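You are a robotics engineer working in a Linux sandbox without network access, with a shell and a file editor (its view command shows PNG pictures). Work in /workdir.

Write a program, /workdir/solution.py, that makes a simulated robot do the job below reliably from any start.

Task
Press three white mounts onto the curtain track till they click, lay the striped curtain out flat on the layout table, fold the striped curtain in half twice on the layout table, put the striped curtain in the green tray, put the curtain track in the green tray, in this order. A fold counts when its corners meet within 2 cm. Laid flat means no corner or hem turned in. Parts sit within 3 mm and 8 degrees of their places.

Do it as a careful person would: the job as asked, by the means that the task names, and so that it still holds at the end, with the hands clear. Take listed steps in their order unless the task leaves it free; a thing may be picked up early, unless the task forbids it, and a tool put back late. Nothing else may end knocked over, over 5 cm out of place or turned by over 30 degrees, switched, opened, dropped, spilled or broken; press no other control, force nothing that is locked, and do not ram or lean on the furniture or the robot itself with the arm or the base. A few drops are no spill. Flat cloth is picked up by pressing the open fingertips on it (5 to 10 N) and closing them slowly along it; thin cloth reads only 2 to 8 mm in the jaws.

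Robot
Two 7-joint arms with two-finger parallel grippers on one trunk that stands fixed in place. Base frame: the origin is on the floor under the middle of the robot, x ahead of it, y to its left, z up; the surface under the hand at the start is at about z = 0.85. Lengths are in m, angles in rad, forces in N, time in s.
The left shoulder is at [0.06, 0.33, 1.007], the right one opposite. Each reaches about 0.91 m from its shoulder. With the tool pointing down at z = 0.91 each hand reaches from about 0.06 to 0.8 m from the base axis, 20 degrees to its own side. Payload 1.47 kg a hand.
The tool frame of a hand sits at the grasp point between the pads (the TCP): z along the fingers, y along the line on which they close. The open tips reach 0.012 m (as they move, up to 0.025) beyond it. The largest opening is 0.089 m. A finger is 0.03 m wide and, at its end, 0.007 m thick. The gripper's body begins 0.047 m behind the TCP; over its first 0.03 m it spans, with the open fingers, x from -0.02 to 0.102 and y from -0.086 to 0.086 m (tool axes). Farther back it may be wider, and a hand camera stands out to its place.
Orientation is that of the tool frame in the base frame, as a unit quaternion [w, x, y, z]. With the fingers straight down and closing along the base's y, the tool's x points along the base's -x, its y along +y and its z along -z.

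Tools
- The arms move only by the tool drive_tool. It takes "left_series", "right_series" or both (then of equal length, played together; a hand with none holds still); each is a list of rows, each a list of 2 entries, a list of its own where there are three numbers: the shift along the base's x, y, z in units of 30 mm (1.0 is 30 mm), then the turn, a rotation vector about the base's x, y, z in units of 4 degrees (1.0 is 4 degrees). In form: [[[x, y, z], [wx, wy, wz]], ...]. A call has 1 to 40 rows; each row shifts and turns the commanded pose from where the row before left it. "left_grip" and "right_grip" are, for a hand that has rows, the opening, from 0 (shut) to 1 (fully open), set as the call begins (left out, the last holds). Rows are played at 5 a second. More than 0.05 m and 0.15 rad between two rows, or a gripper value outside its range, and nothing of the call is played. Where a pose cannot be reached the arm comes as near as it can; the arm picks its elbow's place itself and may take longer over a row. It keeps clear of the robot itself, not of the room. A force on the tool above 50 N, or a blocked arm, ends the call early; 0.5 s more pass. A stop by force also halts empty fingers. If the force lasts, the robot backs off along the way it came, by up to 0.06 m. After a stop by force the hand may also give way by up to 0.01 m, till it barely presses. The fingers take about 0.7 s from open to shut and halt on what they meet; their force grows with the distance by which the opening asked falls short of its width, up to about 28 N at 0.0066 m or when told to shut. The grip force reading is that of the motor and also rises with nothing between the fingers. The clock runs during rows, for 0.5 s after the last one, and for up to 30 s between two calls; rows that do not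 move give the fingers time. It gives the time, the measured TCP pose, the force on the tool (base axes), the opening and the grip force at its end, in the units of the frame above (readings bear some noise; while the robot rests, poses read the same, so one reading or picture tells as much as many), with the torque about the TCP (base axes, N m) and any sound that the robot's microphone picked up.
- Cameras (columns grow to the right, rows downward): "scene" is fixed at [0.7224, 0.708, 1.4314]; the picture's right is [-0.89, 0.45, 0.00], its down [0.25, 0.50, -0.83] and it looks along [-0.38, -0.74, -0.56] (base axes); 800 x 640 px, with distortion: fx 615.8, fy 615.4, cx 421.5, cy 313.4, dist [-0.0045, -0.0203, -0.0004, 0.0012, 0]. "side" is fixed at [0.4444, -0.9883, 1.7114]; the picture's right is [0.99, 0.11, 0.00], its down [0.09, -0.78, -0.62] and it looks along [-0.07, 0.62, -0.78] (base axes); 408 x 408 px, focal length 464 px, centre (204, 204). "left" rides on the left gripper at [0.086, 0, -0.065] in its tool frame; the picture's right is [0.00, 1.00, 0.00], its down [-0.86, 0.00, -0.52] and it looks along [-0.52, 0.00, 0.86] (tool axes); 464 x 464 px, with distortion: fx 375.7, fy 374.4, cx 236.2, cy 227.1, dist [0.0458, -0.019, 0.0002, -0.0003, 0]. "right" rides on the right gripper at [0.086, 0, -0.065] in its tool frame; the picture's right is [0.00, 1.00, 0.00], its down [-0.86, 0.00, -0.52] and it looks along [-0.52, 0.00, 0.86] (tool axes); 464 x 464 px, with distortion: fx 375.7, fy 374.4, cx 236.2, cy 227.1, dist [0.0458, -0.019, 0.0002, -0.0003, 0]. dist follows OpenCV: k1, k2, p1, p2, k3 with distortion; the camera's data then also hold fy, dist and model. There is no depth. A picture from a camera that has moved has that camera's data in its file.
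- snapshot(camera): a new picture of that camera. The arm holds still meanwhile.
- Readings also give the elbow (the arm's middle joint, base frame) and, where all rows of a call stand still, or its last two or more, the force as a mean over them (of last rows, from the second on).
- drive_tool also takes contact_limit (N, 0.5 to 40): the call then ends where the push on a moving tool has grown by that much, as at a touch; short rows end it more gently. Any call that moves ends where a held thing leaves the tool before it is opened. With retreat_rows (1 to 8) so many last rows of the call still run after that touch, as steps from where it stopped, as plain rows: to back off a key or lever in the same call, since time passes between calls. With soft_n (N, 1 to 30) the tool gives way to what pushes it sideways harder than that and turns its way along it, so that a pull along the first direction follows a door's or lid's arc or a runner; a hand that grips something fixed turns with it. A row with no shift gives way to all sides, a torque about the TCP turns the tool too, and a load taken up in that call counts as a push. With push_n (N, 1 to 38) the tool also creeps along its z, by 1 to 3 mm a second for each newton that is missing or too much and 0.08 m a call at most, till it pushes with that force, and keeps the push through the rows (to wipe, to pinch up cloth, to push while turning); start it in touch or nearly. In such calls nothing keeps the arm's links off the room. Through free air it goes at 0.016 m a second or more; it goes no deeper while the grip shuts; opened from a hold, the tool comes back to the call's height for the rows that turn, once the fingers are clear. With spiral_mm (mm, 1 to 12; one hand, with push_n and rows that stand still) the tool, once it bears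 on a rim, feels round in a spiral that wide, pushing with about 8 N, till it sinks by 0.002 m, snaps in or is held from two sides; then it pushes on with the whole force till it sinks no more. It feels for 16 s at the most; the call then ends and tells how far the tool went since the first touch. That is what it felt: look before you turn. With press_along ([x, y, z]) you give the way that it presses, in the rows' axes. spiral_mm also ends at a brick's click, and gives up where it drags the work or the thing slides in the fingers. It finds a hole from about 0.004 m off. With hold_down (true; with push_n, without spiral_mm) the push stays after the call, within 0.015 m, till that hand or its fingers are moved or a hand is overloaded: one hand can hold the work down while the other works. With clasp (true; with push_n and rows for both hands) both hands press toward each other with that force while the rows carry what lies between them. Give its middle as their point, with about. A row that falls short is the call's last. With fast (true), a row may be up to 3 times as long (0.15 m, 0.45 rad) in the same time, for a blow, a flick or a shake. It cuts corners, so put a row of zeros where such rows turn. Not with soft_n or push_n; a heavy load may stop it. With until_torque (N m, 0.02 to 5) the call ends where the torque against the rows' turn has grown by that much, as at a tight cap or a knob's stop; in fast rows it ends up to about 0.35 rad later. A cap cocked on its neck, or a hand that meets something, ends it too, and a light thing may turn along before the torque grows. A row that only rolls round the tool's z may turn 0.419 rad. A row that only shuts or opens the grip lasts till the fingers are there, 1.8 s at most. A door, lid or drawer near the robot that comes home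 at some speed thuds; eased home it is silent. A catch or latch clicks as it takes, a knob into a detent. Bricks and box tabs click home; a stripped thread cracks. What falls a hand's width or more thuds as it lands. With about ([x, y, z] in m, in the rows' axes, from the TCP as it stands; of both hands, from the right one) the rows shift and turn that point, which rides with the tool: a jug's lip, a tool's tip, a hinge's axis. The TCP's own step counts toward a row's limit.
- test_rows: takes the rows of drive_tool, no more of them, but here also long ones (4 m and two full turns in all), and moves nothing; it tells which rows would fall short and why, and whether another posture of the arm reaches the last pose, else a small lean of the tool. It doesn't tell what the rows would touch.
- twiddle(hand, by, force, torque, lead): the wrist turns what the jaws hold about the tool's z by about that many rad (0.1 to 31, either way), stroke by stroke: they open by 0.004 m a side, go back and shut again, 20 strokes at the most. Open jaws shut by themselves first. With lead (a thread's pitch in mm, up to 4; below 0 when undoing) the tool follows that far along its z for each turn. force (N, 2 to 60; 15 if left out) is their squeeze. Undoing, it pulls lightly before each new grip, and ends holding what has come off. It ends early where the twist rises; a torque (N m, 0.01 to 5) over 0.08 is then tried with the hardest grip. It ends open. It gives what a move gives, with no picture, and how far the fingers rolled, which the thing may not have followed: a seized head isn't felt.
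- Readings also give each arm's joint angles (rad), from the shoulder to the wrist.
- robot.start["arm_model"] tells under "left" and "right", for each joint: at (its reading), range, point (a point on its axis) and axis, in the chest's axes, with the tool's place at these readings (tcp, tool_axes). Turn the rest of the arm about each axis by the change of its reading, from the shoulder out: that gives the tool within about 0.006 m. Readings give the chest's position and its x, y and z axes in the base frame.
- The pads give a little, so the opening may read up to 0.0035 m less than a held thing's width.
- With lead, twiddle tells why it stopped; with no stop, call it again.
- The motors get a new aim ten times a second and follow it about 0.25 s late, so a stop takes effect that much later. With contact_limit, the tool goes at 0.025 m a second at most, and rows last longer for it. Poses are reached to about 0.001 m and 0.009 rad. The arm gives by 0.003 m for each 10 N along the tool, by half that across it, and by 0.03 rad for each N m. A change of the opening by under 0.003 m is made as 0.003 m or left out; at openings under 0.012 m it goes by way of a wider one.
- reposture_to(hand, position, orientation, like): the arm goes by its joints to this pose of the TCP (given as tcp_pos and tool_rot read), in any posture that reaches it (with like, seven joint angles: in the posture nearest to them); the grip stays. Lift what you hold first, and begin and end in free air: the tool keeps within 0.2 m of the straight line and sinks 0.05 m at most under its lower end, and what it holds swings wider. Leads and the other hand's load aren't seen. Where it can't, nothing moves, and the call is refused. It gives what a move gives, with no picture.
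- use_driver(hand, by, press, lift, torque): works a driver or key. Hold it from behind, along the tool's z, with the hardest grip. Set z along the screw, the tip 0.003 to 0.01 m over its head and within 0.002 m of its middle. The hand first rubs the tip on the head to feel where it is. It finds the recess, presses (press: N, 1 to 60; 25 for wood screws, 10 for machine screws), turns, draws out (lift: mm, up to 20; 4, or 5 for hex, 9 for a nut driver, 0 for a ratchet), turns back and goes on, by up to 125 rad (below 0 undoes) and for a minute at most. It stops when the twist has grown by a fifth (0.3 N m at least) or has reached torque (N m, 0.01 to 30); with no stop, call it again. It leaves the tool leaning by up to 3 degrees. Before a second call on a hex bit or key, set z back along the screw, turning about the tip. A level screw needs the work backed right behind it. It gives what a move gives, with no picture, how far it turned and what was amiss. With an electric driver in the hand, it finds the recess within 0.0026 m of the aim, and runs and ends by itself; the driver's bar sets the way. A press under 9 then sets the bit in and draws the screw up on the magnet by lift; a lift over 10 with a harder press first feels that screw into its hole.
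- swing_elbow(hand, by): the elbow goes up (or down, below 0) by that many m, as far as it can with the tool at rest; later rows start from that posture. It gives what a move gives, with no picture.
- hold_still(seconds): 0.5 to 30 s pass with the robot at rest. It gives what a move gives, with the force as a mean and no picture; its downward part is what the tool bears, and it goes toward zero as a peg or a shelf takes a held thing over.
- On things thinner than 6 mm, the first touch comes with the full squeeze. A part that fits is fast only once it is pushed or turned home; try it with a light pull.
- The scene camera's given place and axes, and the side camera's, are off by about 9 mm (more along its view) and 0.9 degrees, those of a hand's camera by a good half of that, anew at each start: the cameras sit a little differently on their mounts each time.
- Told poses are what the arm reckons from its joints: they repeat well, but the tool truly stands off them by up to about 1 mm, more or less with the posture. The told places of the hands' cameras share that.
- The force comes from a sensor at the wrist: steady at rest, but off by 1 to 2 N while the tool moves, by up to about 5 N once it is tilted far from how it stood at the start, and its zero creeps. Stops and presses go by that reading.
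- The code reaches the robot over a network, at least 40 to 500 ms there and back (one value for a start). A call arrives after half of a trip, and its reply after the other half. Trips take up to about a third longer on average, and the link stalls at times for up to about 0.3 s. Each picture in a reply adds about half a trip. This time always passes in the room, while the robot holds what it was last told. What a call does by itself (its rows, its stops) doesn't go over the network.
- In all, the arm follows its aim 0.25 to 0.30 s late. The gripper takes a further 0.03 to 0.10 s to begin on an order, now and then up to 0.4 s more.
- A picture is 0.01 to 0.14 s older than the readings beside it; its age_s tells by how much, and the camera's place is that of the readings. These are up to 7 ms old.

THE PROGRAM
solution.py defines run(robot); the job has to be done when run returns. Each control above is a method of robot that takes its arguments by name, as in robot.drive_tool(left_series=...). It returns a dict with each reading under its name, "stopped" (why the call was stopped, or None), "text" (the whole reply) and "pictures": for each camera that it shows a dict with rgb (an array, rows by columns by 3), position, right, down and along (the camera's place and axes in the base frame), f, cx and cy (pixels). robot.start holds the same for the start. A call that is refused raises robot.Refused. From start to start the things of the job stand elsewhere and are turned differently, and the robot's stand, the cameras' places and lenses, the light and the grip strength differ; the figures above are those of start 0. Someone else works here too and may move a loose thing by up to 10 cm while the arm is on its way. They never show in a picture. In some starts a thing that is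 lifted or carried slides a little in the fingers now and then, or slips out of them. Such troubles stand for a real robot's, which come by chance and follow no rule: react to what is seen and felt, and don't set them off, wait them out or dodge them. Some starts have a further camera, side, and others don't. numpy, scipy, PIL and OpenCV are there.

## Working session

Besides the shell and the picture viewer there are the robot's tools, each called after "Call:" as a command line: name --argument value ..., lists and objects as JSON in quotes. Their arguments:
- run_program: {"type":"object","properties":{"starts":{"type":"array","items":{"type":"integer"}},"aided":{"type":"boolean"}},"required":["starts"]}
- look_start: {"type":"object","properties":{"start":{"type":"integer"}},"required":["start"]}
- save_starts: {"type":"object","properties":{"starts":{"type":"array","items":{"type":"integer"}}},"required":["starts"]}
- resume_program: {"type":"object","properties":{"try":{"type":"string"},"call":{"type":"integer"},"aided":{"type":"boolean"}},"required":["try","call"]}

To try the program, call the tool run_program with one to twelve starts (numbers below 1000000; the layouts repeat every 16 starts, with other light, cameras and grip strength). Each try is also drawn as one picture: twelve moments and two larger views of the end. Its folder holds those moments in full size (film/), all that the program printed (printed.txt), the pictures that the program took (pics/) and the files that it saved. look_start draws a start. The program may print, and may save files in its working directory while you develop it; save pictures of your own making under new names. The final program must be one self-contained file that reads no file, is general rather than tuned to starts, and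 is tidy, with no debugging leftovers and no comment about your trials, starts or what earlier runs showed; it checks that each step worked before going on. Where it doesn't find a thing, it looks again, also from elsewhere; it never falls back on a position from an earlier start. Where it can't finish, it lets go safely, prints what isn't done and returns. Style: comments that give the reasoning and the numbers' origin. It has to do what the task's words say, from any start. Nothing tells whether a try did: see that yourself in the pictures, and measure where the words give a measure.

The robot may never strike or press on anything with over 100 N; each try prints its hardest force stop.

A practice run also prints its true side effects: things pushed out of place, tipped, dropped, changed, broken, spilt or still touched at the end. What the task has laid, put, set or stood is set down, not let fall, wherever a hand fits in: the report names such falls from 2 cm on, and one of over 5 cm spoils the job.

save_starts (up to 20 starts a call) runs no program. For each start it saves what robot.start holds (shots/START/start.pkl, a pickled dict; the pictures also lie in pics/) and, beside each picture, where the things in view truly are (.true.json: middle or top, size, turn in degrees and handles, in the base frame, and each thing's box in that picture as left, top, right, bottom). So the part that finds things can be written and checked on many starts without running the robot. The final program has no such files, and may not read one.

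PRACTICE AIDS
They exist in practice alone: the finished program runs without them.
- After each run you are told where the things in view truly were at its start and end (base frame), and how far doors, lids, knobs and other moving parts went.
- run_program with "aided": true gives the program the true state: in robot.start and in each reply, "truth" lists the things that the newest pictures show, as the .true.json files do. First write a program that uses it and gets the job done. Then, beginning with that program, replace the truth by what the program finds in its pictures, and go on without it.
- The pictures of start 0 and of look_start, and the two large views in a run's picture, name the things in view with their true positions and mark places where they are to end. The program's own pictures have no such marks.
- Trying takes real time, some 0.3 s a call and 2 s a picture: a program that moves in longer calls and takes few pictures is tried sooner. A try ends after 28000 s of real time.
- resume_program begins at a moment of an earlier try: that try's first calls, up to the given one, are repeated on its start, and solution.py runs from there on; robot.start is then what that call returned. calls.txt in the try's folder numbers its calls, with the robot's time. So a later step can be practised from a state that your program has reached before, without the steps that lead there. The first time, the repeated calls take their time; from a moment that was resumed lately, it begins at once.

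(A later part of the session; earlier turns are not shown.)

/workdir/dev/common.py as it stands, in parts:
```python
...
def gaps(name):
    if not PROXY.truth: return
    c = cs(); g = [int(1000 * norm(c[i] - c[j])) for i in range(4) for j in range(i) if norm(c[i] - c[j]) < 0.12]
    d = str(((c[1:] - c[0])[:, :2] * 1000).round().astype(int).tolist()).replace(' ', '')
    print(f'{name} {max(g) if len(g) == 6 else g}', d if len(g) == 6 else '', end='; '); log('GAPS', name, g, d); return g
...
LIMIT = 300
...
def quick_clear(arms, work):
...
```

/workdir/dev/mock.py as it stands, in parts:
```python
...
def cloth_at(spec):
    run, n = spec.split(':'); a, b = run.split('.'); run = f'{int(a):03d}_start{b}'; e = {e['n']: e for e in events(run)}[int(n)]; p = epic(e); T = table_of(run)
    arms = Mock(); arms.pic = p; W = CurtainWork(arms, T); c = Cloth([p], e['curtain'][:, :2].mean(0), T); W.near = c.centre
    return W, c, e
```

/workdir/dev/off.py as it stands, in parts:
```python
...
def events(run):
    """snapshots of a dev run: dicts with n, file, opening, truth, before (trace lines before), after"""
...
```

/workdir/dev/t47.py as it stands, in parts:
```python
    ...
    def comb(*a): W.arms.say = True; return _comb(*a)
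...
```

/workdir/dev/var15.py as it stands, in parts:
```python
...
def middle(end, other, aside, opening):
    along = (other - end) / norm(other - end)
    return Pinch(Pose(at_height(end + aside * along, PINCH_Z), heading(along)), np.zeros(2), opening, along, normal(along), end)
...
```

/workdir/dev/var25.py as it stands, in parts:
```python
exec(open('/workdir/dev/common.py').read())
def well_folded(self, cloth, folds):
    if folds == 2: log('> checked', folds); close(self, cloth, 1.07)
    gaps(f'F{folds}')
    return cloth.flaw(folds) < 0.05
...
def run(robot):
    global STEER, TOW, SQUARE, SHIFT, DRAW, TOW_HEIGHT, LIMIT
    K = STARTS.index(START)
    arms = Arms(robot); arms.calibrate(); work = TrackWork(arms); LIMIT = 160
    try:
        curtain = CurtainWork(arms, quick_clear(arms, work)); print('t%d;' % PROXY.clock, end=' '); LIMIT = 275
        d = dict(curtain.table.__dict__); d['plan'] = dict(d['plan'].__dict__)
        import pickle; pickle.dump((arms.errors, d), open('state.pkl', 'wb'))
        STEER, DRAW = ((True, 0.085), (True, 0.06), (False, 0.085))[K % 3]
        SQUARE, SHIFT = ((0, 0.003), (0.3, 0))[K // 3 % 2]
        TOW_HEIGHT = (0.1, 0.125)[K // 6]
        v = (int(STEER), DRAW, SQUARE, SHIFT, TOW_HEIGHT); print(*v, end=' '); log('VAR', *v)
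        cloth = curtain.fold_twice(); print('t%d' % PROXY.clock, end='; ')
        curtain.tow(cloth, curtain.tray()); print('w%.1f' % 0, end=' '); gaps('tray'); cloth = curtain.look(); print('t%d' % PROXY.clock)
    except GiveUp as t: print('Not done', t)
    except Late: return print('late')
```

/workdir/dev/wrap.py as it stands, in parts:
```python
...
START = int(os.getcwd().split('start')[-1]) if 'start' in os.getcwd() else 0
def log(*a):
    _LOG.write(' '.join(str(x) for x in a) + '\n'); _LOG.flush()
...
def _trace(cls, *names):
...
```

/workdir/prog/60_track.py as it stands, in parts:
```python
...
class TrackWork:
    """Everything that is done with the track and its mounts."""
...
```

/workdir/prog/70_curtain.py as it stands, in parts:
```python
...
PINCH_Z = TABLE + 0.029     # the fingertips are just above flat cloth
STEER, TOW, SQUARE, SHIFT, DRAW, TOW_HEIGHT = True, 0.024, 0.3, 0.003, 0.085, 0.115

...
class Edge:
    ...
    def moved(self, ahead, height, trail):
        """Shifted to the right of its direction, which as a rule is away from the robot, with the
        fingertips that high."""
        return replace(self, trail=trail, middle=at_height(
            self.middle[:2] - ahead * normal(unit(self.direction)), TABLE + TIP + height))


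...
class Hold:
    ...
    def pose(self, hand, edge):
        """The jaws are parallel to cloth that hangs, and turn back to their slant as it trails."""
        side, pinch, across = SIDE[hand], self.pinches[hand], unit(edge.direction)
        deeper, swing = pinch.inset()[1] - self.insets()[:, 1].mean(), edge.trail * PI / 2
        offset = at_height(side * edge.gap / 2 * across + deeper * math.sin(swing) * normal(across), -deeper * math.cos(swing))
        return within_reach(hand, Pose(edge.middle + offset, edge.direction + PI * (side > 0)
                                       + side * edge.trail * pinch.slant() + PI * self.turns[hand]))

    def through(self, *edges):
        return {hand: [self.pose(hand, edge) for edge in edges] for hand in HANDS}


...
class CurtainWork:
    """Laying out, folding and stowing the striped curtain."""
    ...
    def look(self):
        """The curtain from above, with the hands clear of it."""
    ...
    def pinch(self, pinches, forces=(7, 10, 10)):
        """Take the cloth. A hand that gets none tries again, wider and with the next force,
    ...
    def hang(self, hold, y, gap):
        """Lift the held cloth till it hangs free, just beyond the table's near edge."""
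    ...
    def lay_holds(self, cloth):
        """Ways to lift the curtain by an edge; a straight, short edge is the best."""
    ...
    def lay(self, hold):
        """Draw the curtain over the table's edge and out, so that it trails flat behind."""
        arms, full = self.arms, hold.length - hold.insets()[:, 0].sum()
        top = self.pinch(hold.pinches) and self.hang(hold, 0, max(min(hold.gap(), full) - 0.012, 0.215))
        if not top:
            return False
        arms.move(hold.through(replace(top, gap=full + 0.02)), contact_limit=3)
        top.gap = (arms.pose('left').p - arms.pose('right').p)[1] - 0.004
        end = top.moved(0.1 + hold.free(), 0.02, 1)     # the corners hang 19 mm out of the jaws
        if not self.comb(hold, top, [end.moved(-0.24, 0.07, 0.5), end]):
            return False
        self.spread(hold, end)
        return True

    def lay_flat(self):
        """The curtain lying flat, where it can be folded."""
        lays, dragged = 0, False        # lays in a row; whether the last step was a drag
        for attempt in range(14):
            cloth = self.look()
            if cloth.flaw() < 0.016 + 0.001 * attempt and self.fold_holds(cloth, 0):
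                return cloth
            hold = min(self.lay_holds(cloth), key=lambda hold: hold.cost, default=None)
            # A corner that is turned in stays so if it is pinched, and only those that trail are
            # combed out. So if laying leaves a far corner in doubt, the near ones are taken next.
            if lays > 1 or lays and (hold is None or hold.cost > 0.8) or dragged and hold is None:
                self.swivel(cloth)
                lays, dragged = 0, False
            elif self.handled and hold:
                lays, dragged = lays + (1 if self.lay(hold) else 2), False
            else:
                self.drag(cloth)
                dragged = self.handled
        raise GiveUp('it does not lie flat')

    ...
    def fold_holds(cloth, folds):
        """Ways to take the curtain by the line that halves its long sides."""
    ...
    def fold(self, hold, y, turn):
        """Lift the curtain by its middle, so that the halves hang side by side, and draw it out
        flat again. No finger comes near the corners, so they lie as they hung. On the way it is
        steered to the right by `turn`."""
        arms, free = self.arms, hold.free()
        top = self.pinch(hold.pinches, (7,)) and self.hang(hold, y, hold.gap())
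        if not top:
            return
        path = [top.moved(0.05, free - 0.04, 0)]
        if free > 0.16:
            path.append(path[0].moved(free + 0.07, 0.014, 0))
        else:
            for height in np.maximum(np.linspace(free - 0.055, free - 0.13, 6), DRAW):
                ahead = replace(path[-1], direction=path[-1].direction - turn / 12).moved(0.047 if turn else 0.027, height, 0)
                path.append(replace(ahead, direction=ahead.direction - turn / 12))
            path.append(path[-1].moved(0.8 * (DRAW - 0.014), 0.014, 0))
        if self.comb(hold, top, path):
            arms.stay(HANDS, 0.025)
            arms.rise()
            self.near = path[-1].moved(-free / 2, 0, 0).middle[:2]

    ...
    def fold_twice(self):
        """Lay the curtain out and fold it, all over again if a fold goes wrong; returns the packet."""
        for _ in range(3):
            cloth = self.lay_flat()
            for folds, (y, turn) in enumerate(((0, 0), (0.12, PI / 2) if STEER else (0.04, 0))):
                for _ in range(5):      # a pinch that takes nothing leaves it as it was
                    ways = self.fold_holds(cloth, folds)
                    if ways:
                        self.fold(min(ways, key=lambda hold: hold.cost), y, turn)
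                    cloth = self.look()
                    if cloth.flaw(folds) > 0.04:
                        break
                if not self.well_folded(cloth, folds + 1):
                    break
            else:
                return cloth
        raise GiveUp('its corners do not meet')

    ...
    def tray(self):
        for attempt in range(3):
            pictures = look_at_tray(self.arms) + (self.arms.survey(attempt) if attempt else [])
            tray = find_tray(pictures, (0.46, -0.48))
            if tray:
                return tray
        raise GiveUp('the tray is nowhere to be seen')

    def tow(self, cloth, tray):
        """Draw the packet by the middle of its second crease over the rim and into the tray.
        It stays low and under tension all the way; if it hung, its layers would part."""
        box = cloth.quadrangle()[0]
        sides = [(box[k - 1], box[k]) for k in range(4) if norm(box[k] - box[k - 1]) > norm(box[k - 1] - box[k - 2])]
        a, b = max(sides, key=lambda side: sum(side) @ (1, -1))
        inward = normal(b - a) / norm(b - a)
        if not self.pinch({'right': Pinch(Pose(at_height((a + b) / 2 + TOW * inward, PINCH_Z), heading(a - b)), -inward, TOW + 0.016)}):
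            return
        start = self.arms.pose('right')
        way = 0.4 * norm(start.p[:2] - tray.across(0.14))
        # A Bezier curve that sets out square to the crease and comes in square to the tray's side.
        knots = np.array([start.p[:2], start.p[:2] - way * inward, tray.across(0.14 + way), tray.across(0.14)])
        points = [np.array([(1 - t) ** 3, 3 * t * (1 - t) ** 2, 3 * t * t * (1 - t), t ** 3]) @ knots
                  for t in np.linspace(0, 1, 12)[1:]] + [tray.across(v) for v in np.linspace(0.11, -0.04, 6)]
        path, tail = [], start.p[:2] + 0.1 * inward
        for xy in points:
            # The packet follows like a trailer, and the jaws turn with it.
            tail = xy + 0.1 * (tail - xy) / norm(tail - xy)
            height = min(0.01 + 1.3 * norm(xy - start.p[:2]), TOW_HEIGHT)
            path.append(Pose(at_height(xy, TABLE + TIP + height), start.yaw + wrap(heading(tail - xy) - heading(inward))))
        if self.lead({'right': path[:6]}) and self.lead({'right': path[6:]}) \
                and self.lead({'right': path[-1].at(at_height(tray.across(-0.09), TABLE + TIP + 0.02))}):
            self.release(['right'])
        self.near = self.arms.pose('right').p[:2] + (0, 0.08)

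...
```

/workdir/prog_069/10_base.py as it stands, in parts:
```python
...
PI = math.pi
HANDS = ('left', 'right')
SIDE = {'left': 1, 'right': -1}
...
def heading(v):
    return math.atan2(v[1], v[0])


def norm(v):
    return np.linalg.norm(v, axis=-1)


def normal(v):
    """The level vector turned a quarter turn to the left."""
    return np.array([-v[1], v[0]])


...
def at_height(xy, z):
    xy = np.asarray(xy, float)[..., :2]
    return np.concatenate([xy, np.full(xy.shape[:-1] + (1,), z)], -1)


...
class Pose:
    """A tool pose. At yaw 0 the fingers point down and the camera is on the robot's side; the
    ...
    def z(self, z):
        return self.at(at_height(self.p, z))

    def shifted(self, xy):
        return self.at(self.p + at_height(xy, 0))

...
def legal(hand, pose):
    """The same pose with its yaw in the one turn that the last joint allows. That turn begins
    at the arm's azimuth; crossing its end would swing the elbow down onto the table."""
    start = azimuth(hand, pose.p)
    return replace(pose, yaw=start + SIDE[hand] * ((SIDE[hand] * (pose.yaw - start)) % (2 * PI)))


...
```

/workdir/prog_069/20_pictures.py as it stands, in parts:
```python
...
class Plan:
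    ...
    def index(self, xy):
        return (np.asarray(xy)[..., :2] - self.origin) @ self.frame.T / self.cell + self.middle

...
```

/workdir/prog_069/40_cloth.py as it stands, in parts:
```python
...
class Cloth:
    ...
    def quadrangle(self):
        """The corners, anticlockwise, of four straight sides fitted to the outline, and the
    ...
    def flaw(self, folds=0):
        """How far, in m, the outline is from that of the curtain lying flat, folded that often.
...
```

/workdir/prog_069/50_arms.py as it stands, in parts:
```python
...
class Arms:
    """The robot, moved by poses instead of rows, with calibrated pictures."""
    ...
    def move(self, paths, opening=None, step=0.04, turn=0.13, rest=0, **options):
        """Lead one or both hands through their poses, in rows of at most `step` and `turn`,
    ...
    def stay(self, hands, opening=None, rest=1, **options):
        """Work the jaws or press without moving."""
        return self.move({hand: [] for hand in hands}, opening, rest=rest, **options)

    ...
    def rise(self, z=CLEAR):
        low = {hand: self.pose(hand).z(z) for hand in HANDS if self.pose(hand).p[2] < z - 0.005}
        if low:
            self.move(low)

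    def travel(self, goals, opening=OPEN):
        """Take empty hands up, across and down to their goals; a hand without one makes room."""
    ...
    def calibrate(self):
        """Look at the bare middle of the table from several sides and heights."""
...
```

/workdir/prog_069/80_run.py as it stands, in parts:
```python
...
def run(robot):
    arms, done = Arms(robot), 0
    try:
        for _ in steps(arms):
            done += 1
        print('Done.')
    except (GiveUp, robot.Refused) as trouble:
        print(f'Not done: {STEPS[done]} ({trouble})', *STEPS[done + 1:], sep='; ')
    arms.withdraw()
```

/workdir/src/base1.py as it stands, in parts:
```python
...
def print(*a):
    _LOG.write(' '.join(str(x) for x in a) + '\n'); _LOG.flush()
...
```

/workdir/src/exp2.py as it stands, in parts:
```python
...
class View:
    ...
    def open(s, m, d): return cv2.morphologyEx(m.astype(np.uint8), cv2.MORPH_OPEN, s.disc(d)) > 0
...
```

```bash
cd /workdir; cp -r prog prog_074; python3 - <<'EOF'
import re
p = 'prog/70_curtain.py'; s = open(p).read()
s = s.replace("STEER, TOW, SQUARE, SHIFT, DRAW, TOW_HEIGHT = True, 0.024, 0.3, 0.003, 0.085, 0.115",
 "STEER, TOW, SQUARE, SHIFT, DRAW, TOW_HEIGHT = True, 0.026, 0.3, 0.0, 0.085, 0.115\nBETA, SMOOTH, STRETCH = 0, None, 0")
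s = s.replace("top = self.pinch(hold.pinches) and self.hang(hold, 0, max(", "top = self.pinch(hold.pinches) and self.hang(hold, BETA * 0.48, max(")
s = s.replace("""        if not self.comb(hold, top, [end.moved(-0.24, 0.07, 0.5), end]):
""", """        via = end.moved(-0.24, 0.07, 0.5)
        via.middle[1], end.middle[1] = BETA * 0.24, 0
        if not self.comb(hold, top, [via, end]):
""")
s = s.replace("""    def lay_flat(self):
""", """    def smooth(self, cloth):
        \"\"\"Stroke the near edge taut.\"\"\"
        arms, box = self.arms, cloth.quadrangle()[0]
        left, right = sorted(sorted(box, key=lambda xy: xy[0])[:2], key=lambda xy: -xy[1])
        along = (left - right) / norm(left - right)
        starts = {hand: Pose(at_height(xy - 0.03 * SIDE[hand] * along - 0.025 * normal(along), PINCH_Z), heading(normal(along)))
                  for hand, xy in zip(HANDS, (left, right))}
        arms.travel({hand: pose.z(0.945) for hand, pose in starts.items()}, 0)
        arms.move({hand: legal(hand, pose) for hand, pose in starts.items()}, step=0.03)
        arms.stay(HANDS, rest=2, push_n=6)
        arms.move({hand: arms.pose(hand).shifted(shift * along) for hand, shift in zip(HANDS, SMOOTH)}, step=0.005, rest=2, push_n=6)
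        arms.rise()

    def lay_flat(self):
""")
s = s.replace("""            cloth = self.lay_flat()
            for folds,""", """            cloth = self.lay_flat()
            if SMOOTH:
                self.smooth(cloth)
                cloth = self.look()
            for folds,""")
s = s.replace("""        path = [top.moved(0.05, free - 0.04, 0)]
""", """        if free < 0.16 and STRETCH:
            arms.move(hold.through(replace(top, gap=top.gap + STRETCH)), contact_limit=3)
            top.gap = (arms.pose('left').p - arms.pose('right').p)[1]
        path = [top.moved(0.05, free - 0.04, 0)]
""")
s = s.replace("heading(a - b)), -inward, TOW + 0.016)}):", "heading(a - b)), -inward, TOW + 0.016, bite=(0.0025, 0.006))}):")
open(p, 'w').write(s)
EOF
cat > dev/var26.py <<'EOF'
exec(open('/workdir/dev/common.py').read())
def well_folded(self, cloth, folds):
    gaps(f'F{folds}')
    return cloth.flaw(folds) < 0.05
CurtainWork.well_folded = well_folded
_trace(CurtainWork, 'smooth')
STARTS = [56, 58, 59, 60, 61, 62, 63, 64, 65, 66, 36, 38]
def run(robot):
    global BETA, SMOOTH, STRETCH, LIMIT
    K = STARTS.index(START)
    arms = Arms(robot); arms.calibrate(); work = TrackWork(arms); LIMIT = 160
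    try:
        curtain = CurtainWork(arms, quick_clear(arms, work)); print('t%d;' % PROXY.clock, end=' '); LIMIT = 290
        d = dict(curtain.table.__dict__); d['plan'] = dict(d['plan'].__dict__)
        import pickle; pickle.dump((arms.errors, d), open('state.pkl', 'wb'))
        BETA, SMOOTH = ((0.1, None), (0, (0.012, -0.004)), (0, (0.022, 0)), (0, (0.018, -0.012)))[K % 4]
        STRETCH = (0, 0.005, 0.012)[K // 4]
        v = (BETA, SMOOTH, STRETCH); print(*v, end=' '); log('VAR', *v)
        cloth = curtain.fold_twice(); print('t%d' % PROXY.clock, end='; ')
        curtain.tow(cloth, curtain.tray()); gaps('tray'); print('t%d' % PROXY.clock)
    except GiveUp as t: print('Not done', t)
    except Late: return print('late')
EOF
dev/build.sh dev/var26.py; cat dev/t47.py | head -40
```

```text
from mock import *
for STEER in (True, False):
    W, c, e = cloth_at('69.50:182'); W.arms.say = False
    h = min(W.fold_holds(c, 1), key=lambda h: h.cost)
    W.arms.width = lambda h: 0.003
    _comb = W.comb
    def comb(*a): W.arms.say = True; return _comb(*a)
    W.comb = comb
    W.fold(h, *((0.12, PI / 2) if STEER else (0.04, 0))); print()
W, c, e = cloth_at('69.50:200'); W.arms.width = lambda h: 0.003; W.tow(c, Tray(np.array([0.385, -0.43]), 0))
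ev = [e['n'] for e in events('069_start50') if e['stage'] == 'look']; print(ev)
W, c, e = cloth_at(f'69.50:{ev[2]}')
for SQUARE, SHIFT in ((0, 0), (0, 0.003), (0.3, 0)):
    print([p.pose.p.round(4) for p in min(W.fold_holds(c, 0), key=lambda h: h.cost).pinches.values()])
```

```bash
cd /workdir/dev; cat mock.py; cat > t48.py <<'EOF'
from mock import *
import mock
ev = [e['n'] for e in events('069_start50') if e['stage'] == 'look']; print(ev)
W, c, e = cloth_at(f'69.50:{ev[2]}')
g = W.smooth.__globals__
g['SMOOTH'] = (0.018, -0.012); W.smooth(c); print()
g['BETA'] = 0.1
W, c, e = cloth_at(f'69.50:{ev[1]}'); W.arms.width = lambda h: 0.003
W.lay(min(W.lay_holds(c), key=lambda h: h.cost)); print()
g['STRETCH'] = 0.005
W, c, e = cloth_at('69.50:182'); W.arms.width = lambda h: 0.003
W.fold(min(W.fold_holds(c, 1), key=lambda h: h.cost), 0.12, PI / 2)
EOF
python3 t48.py | cut -c1-220
```

```text
from t21 import *
class Mock(Arms):
    def __init__(s): s.P = {h: legal(h, PARK[h]) for h in HANDS}; s.w = dict.fromkeys(HANDS, OPEN); s.pics = []; s.say = True
    def pose(s, h): return s.P[h]
    def width(s, h): return max(s.w[h], 0.002)
    def unwind(s, *a): pass
    def look(s, h): return s.pics.pop(0) if s.pics else s.pic
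    def move(s, paths, opening=None, **k):
        n = max(len(p) if isinstance(p, list) else 1 for p in paths.values())
        for i in range(n):
            t = ''
            for h, p in paths.items():
                p = p[i] if isinstance(p, list) else p; s.P[h] = p
                t += f' {h[0]} {(p.p * 1000).round().astype(int).tolist()} yaw {p.yaw:.2f} room {yaw_room(h, p):.2f} {reach_room(h, p):.3f}' + (' ILLEGAL' if abs(legal(h, p).yaw - p.yaw) > 1 else '') + (' lean' if norm(p.lean) else '')
            if s.say: print(t, '' if opening is None else round(opening, 3))
        for h in paths:
            if opening is not None: s.w[h] = opening
def cloth_at(spec):
    run, n = spec.split(':'); a, b = run.split('.'); run = f'{int(a):03d}_start{b}'; e = {e['n']: e for e in events(run)}[int(n)]; p = epic(e); T = table_of(run)
    arms = Mock(); arms.pic = p; W = CurtainWork(arms, T); c = Cloth([p], e['curtain'][:, :2].mean(0), T); W.near = c.centre
    return W, c, e
[129, 143, 145, 166, 182, 200, 220, 222, 224]
 l [321, 398, 1073] yaw 3.13 room 2.87 0.281 r [318, -352, 1073] yaw -3.16 room 3.07 0.286 0
 l [302, 295, 1019] yaw 3.10 room 3.04 0.340 r [295, -156, 1019] yaw -3.18 room 2.46 0.311 0
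 l [283, 192, 965] yaw 3.07 room 2.66 0.372 r [272, 40, 965] yaw -3.21 room 2.02 0.243 0
 l [283, 192, 945] yaw 3.07 room 2.66 0.387 r [272, 40, 945] yaw -3.21 room 2.02 0.253 
 l [283, 192, 879] yaw 3.07 room 2.66 0.428 r [272, 40, 879] yaw -3.21 room 2.02 0.279 
 l [284, 210, 879] yaw 3.07 room 2.72 0.435 r [271, 28, 879] yaw -3.21 room 2.04 0.289 
 l [284, 210, 965] yaw 3.07 room 2.72 0.378 r [271, 28, 965] yaw -3.21 room 2.04 0.252 

 l [318, 399, 1073] yaw 3.25 room 2.99 0.282 r [366, -350, 1073] yaw -3.42 room 2.93 0.260 0.04
 l [293, 298, 1019] yaw 3.48 room 2.67 0.345 r [438, -151, 1019] yaw -3.97 room 1.88 0.220 0.04
 l [268, 197, 965] yaw 3.70 room 2.01 0.382 r [511, 48, 965] yaw -4.52 room 1.07 0.097 0.04
 l [268, 197, 945] yaw 3.70 room 2.01 0.397 r [511, 48, 945] yaw -4.52 room 1.07 0.105 
 l [268, 197, 879] yaw 3.70 room 2.01 0.441 r [511, 48, 879] yaw -4.52 room 1.07 0.123 
 l [270, 193, 879] yaw 3.70 room 2.00 0.437 r [506, 47, 879] yaw -4.52 room 1.07 0.128 0.03
 l [273, 188, 879] yaw 3.70 room 2.00 0.433 r [501, 46, 879] yaw -4.52 room 1.06 0.132 0.02
 l [276, 184, 879] yaw 3.70 room 1.99 0.430 r [496, 45, 879] yaw -4.52 room 1.06 0.136 0.01
 l [278, 180, 879] yaw 3.70 room 1.98 0.426 r [491, 44, 879] yaw -4.52 room 1.05 0.140 0.0
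 l [278, 180, 887] yaw 3.70 room 1.98 0.421 r [491, 44, 887] yaw -4.52 room 1.05 0.138 
 l [278, 180, 950] yaw 3.70 room 1.98 0.381 r [491, 44, 950] yaw -4.52 room 1.05 0.119 
 l [245, 168, 1222] yaw 1.57 room 2.29 0.157 r [245, -72, 1202] yaw -4.71 room 0.62 0.146 
 l [135, 168, 1282] yaw 1.57 room 2.71 0.117 r [135, -72, 1262] yaw -4.71 room 0.28 0.112 
 l [135, 185, 1282] yaw 1.57 room 2.66 0.119 r [135, -89, 1262] yaw -4.71 room 0.30 0.117 
 l [135, 183, 1282] yaw 1.57 room 2.67 0.119 r [135, -87, 1262] yaw -4.71 room 0.30 0.117 
 l [135, 183, 1212] yaw 1.57 room 2.67 0.188 r [135, -87, 1192] yaw -4.71 room 0.30 0.182 
 l [369, 159, 952] yaw 1.99 room 2.50 0.311 r [355, -111, 938] yaw -5.08 room 0.57 0.308 
 l [612, 135, 895] yaw 2.42 room 2.76 0.122 r [592, -135, 895] yaw -5.44 room 0.49 0.140 
 l [612, 135, 879] yaw 2.42 room 2.76 0.126 r [592, -135, 879] yaw -5.44 room 0.49 0.144 
 l [619, 142, 879] yaw 2.42 room 2.74 0.122 r [599, -142, 879] yaw -5.44 room 0.50 0.140 0.02
 l [626, 150, 879] yaw 2.42 room 2.73 0.118 r [607, -148, 879] yaw -5.44 room 0.52 0.135 0.04
 l [632, 157, 879] yaw 2.42 room 2.71 0.114 r [614, -155, 879] yaw -5.44 room 0.53 0.130 0.06
 l [632, 157, 965] yaw 2.42 room 2.71 0.089 r [614, -155, 965] yaw -5.44 room 0.53 0.104 

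 l [347, 360, 1073] yaw 3.14 room 3.04 0.271 r [312, -360, 1073] yaw -3.18 room 3.07 0.289 0.058
 l [381, 179, 1019] yaw 3.13 room 2.71 0.268 r [275, -179, 1019] yaw -3.27 room 2.40 0.330 0.058
 l [416, -1, 965] yaw 3.13 room 2.41 0.191 r [238, 2, 965] yaw -3.36 room 1.85 0.285 0.058
 l [416, -1, 945] yaw 3.13 room 2.41 0.199 r [238, 2, 945] yaw -3.36 room 1.85 0.296 
 l [416, -1, 879] yaw 3.13 room 2.41 0.222 r [238, 2, 879] yaw -3.36 room 1.85 0.326 
 l [416, 6, 879] yaw 3.13 room 2.42 0.227 r [239, 9, 879] yaw -3.36 room 1.84 0.319 0.044
 l [416, 14, 879] yaw 3.13 room 2.43 0.232 r [241, 16, 879] yaw -3.36 room 1.84 0.312 0.029
 l [416, 21, 879] yaw 3.13 room 2.44 0.236 r [242, 23, 879] yaw -3.36 room 1.83 0.306 0.015
 l [416, 28, 879] yaw 3.13 room 2.45 0.241 r [244, 31, 879] yaw -3.36 room 1.83 0.299 0.0
 l [416, 28, 887] yaw 3.13 room 2.45 0.238 r [244, 31, 887] yaw -3.36 room 1.83 0.297 
 l [416, 28, 1053] yaw 3.13 room 2.45 0.161 r [244, 31, 1053] yaw -3.36 room 1.83 0.209 
 l [135, 206, 1053] yaw 4.71 room 0.54 0.348 r [135, 34, 1053] yaw -1.57 room 2.94 0.233 
 l [135, 208, 1053] yaw 4.71 room 0.55 0.349 r [135, 32, 1053] yaw -1.57 room 2.94 0.235 
 l [135, 208, 1053] yaw 4.71 room 0.55 0.349 r [135, 32, 1053] yaw -1.57 room 2.94 0.235 
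 l [135, 208, 983] yaw 4.71 room 0.55 0.416 r [135, 32, 983] yaw -1.57 room 2.94 0.281 
 l [185, 208, 983] yaw 4.71 room 0.80 0.405 r [185, 32, 983] yaw -1.57 room 2.81 0.270 
 l [255, 199, 968] yaw 4.45 room 1.24 0.388 r [209, 28, 968] yaw -1.83 room 3.01 0.274 
 l [319, 173, 960] yaw 4.19 room 1.55 0.346 r [231, 19, 960] yaw -2.09 room 3.07 0.278 
 l [375, 130, 960] yaw 3.93 room 1.79 0.291 r [250, 5, 960] yaw -2.36 room 2.87 0.281 
 l [418, 74, 960] yaw 3.67 room 2.00 0.234 r [264, -14, 960] yaw -2.62 room 2.67 0.288 
 l [444, 9, 960] yaw 3.40 room 2.18 0.180 r [273, -36, 960] yaw -2.88 room 2.46 0.299 
 l [454, -60, 960] yaw 3.14 room 2.36 0.131 r [277, -60, 960] yaw -3.14 room 2.25 0.313 
 l [454, -117, 889] yaw 3.14 room 2.29 0.114 r [277, -117, 889] yaw -3.14 room 2.36 0.387 
 l [454, -117, 965] yaw 3.14 room 2.29 0.091 r [277, -117, 965] yaw -3.14 room 2.36 0.343 
```

```bash
cd /workdir; sed -i 's/self.hang(hold, BETA \* 0.48, max(/self.hang(hold, 0, max(/; s/via.middle\[1\], end.middle\[1\] = BETA \* 0.24, 0/via.middle[1], end.middle[1] = -BETA * 0.24, -BETA * 0.48/' prog/70_curtain.py; dev/build.sh dev/var26.py; cd dev; sed -i 's/ev\[2\]/ev[3]/' t48.py; python3 t48.py | head -8 | cut -c1-200
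```

```text
[129, 143, 145, 166, 182, 200, 220, 222, 224]
 l [311, 384, 1073] yaw 3.13 room 2.92 0.288 r [309, -390, 1073] yaw -3.15 room 2.91 0.288 0
 l [273, 251, 1019] yaw 3.12 room 2.81 0.349 r [266, -269, 1019] yaw -3.17 room 2.83 0.355 0
 l [235, 118, 965] yaw 3.10 room 2.31 0.363 r [224, -148, 965] yaw -3.19 room 2.26 0.384 0
 l [235, 118, 945] yaw 3.10 room 2.31 0.377 r [224, -148, 945] yaw -3.19 room 2.26 0.399 
 l [235, 118, 879] yaw 3.10 room 2.31 0.417 r [224, -148, 879] yaw -3.19 room 2.26 0.443 
 l [236, 136, 879] yaw 3.10 room 2.35 0.428 r [223, -160, 879] yaw -3.19 room 2.29 0.450 
 l [236, 136, 965] yaw 3.10 room 2.35 0.372 r [223, -160, 965] yaw -3.19 room 2.29 0.389 
```

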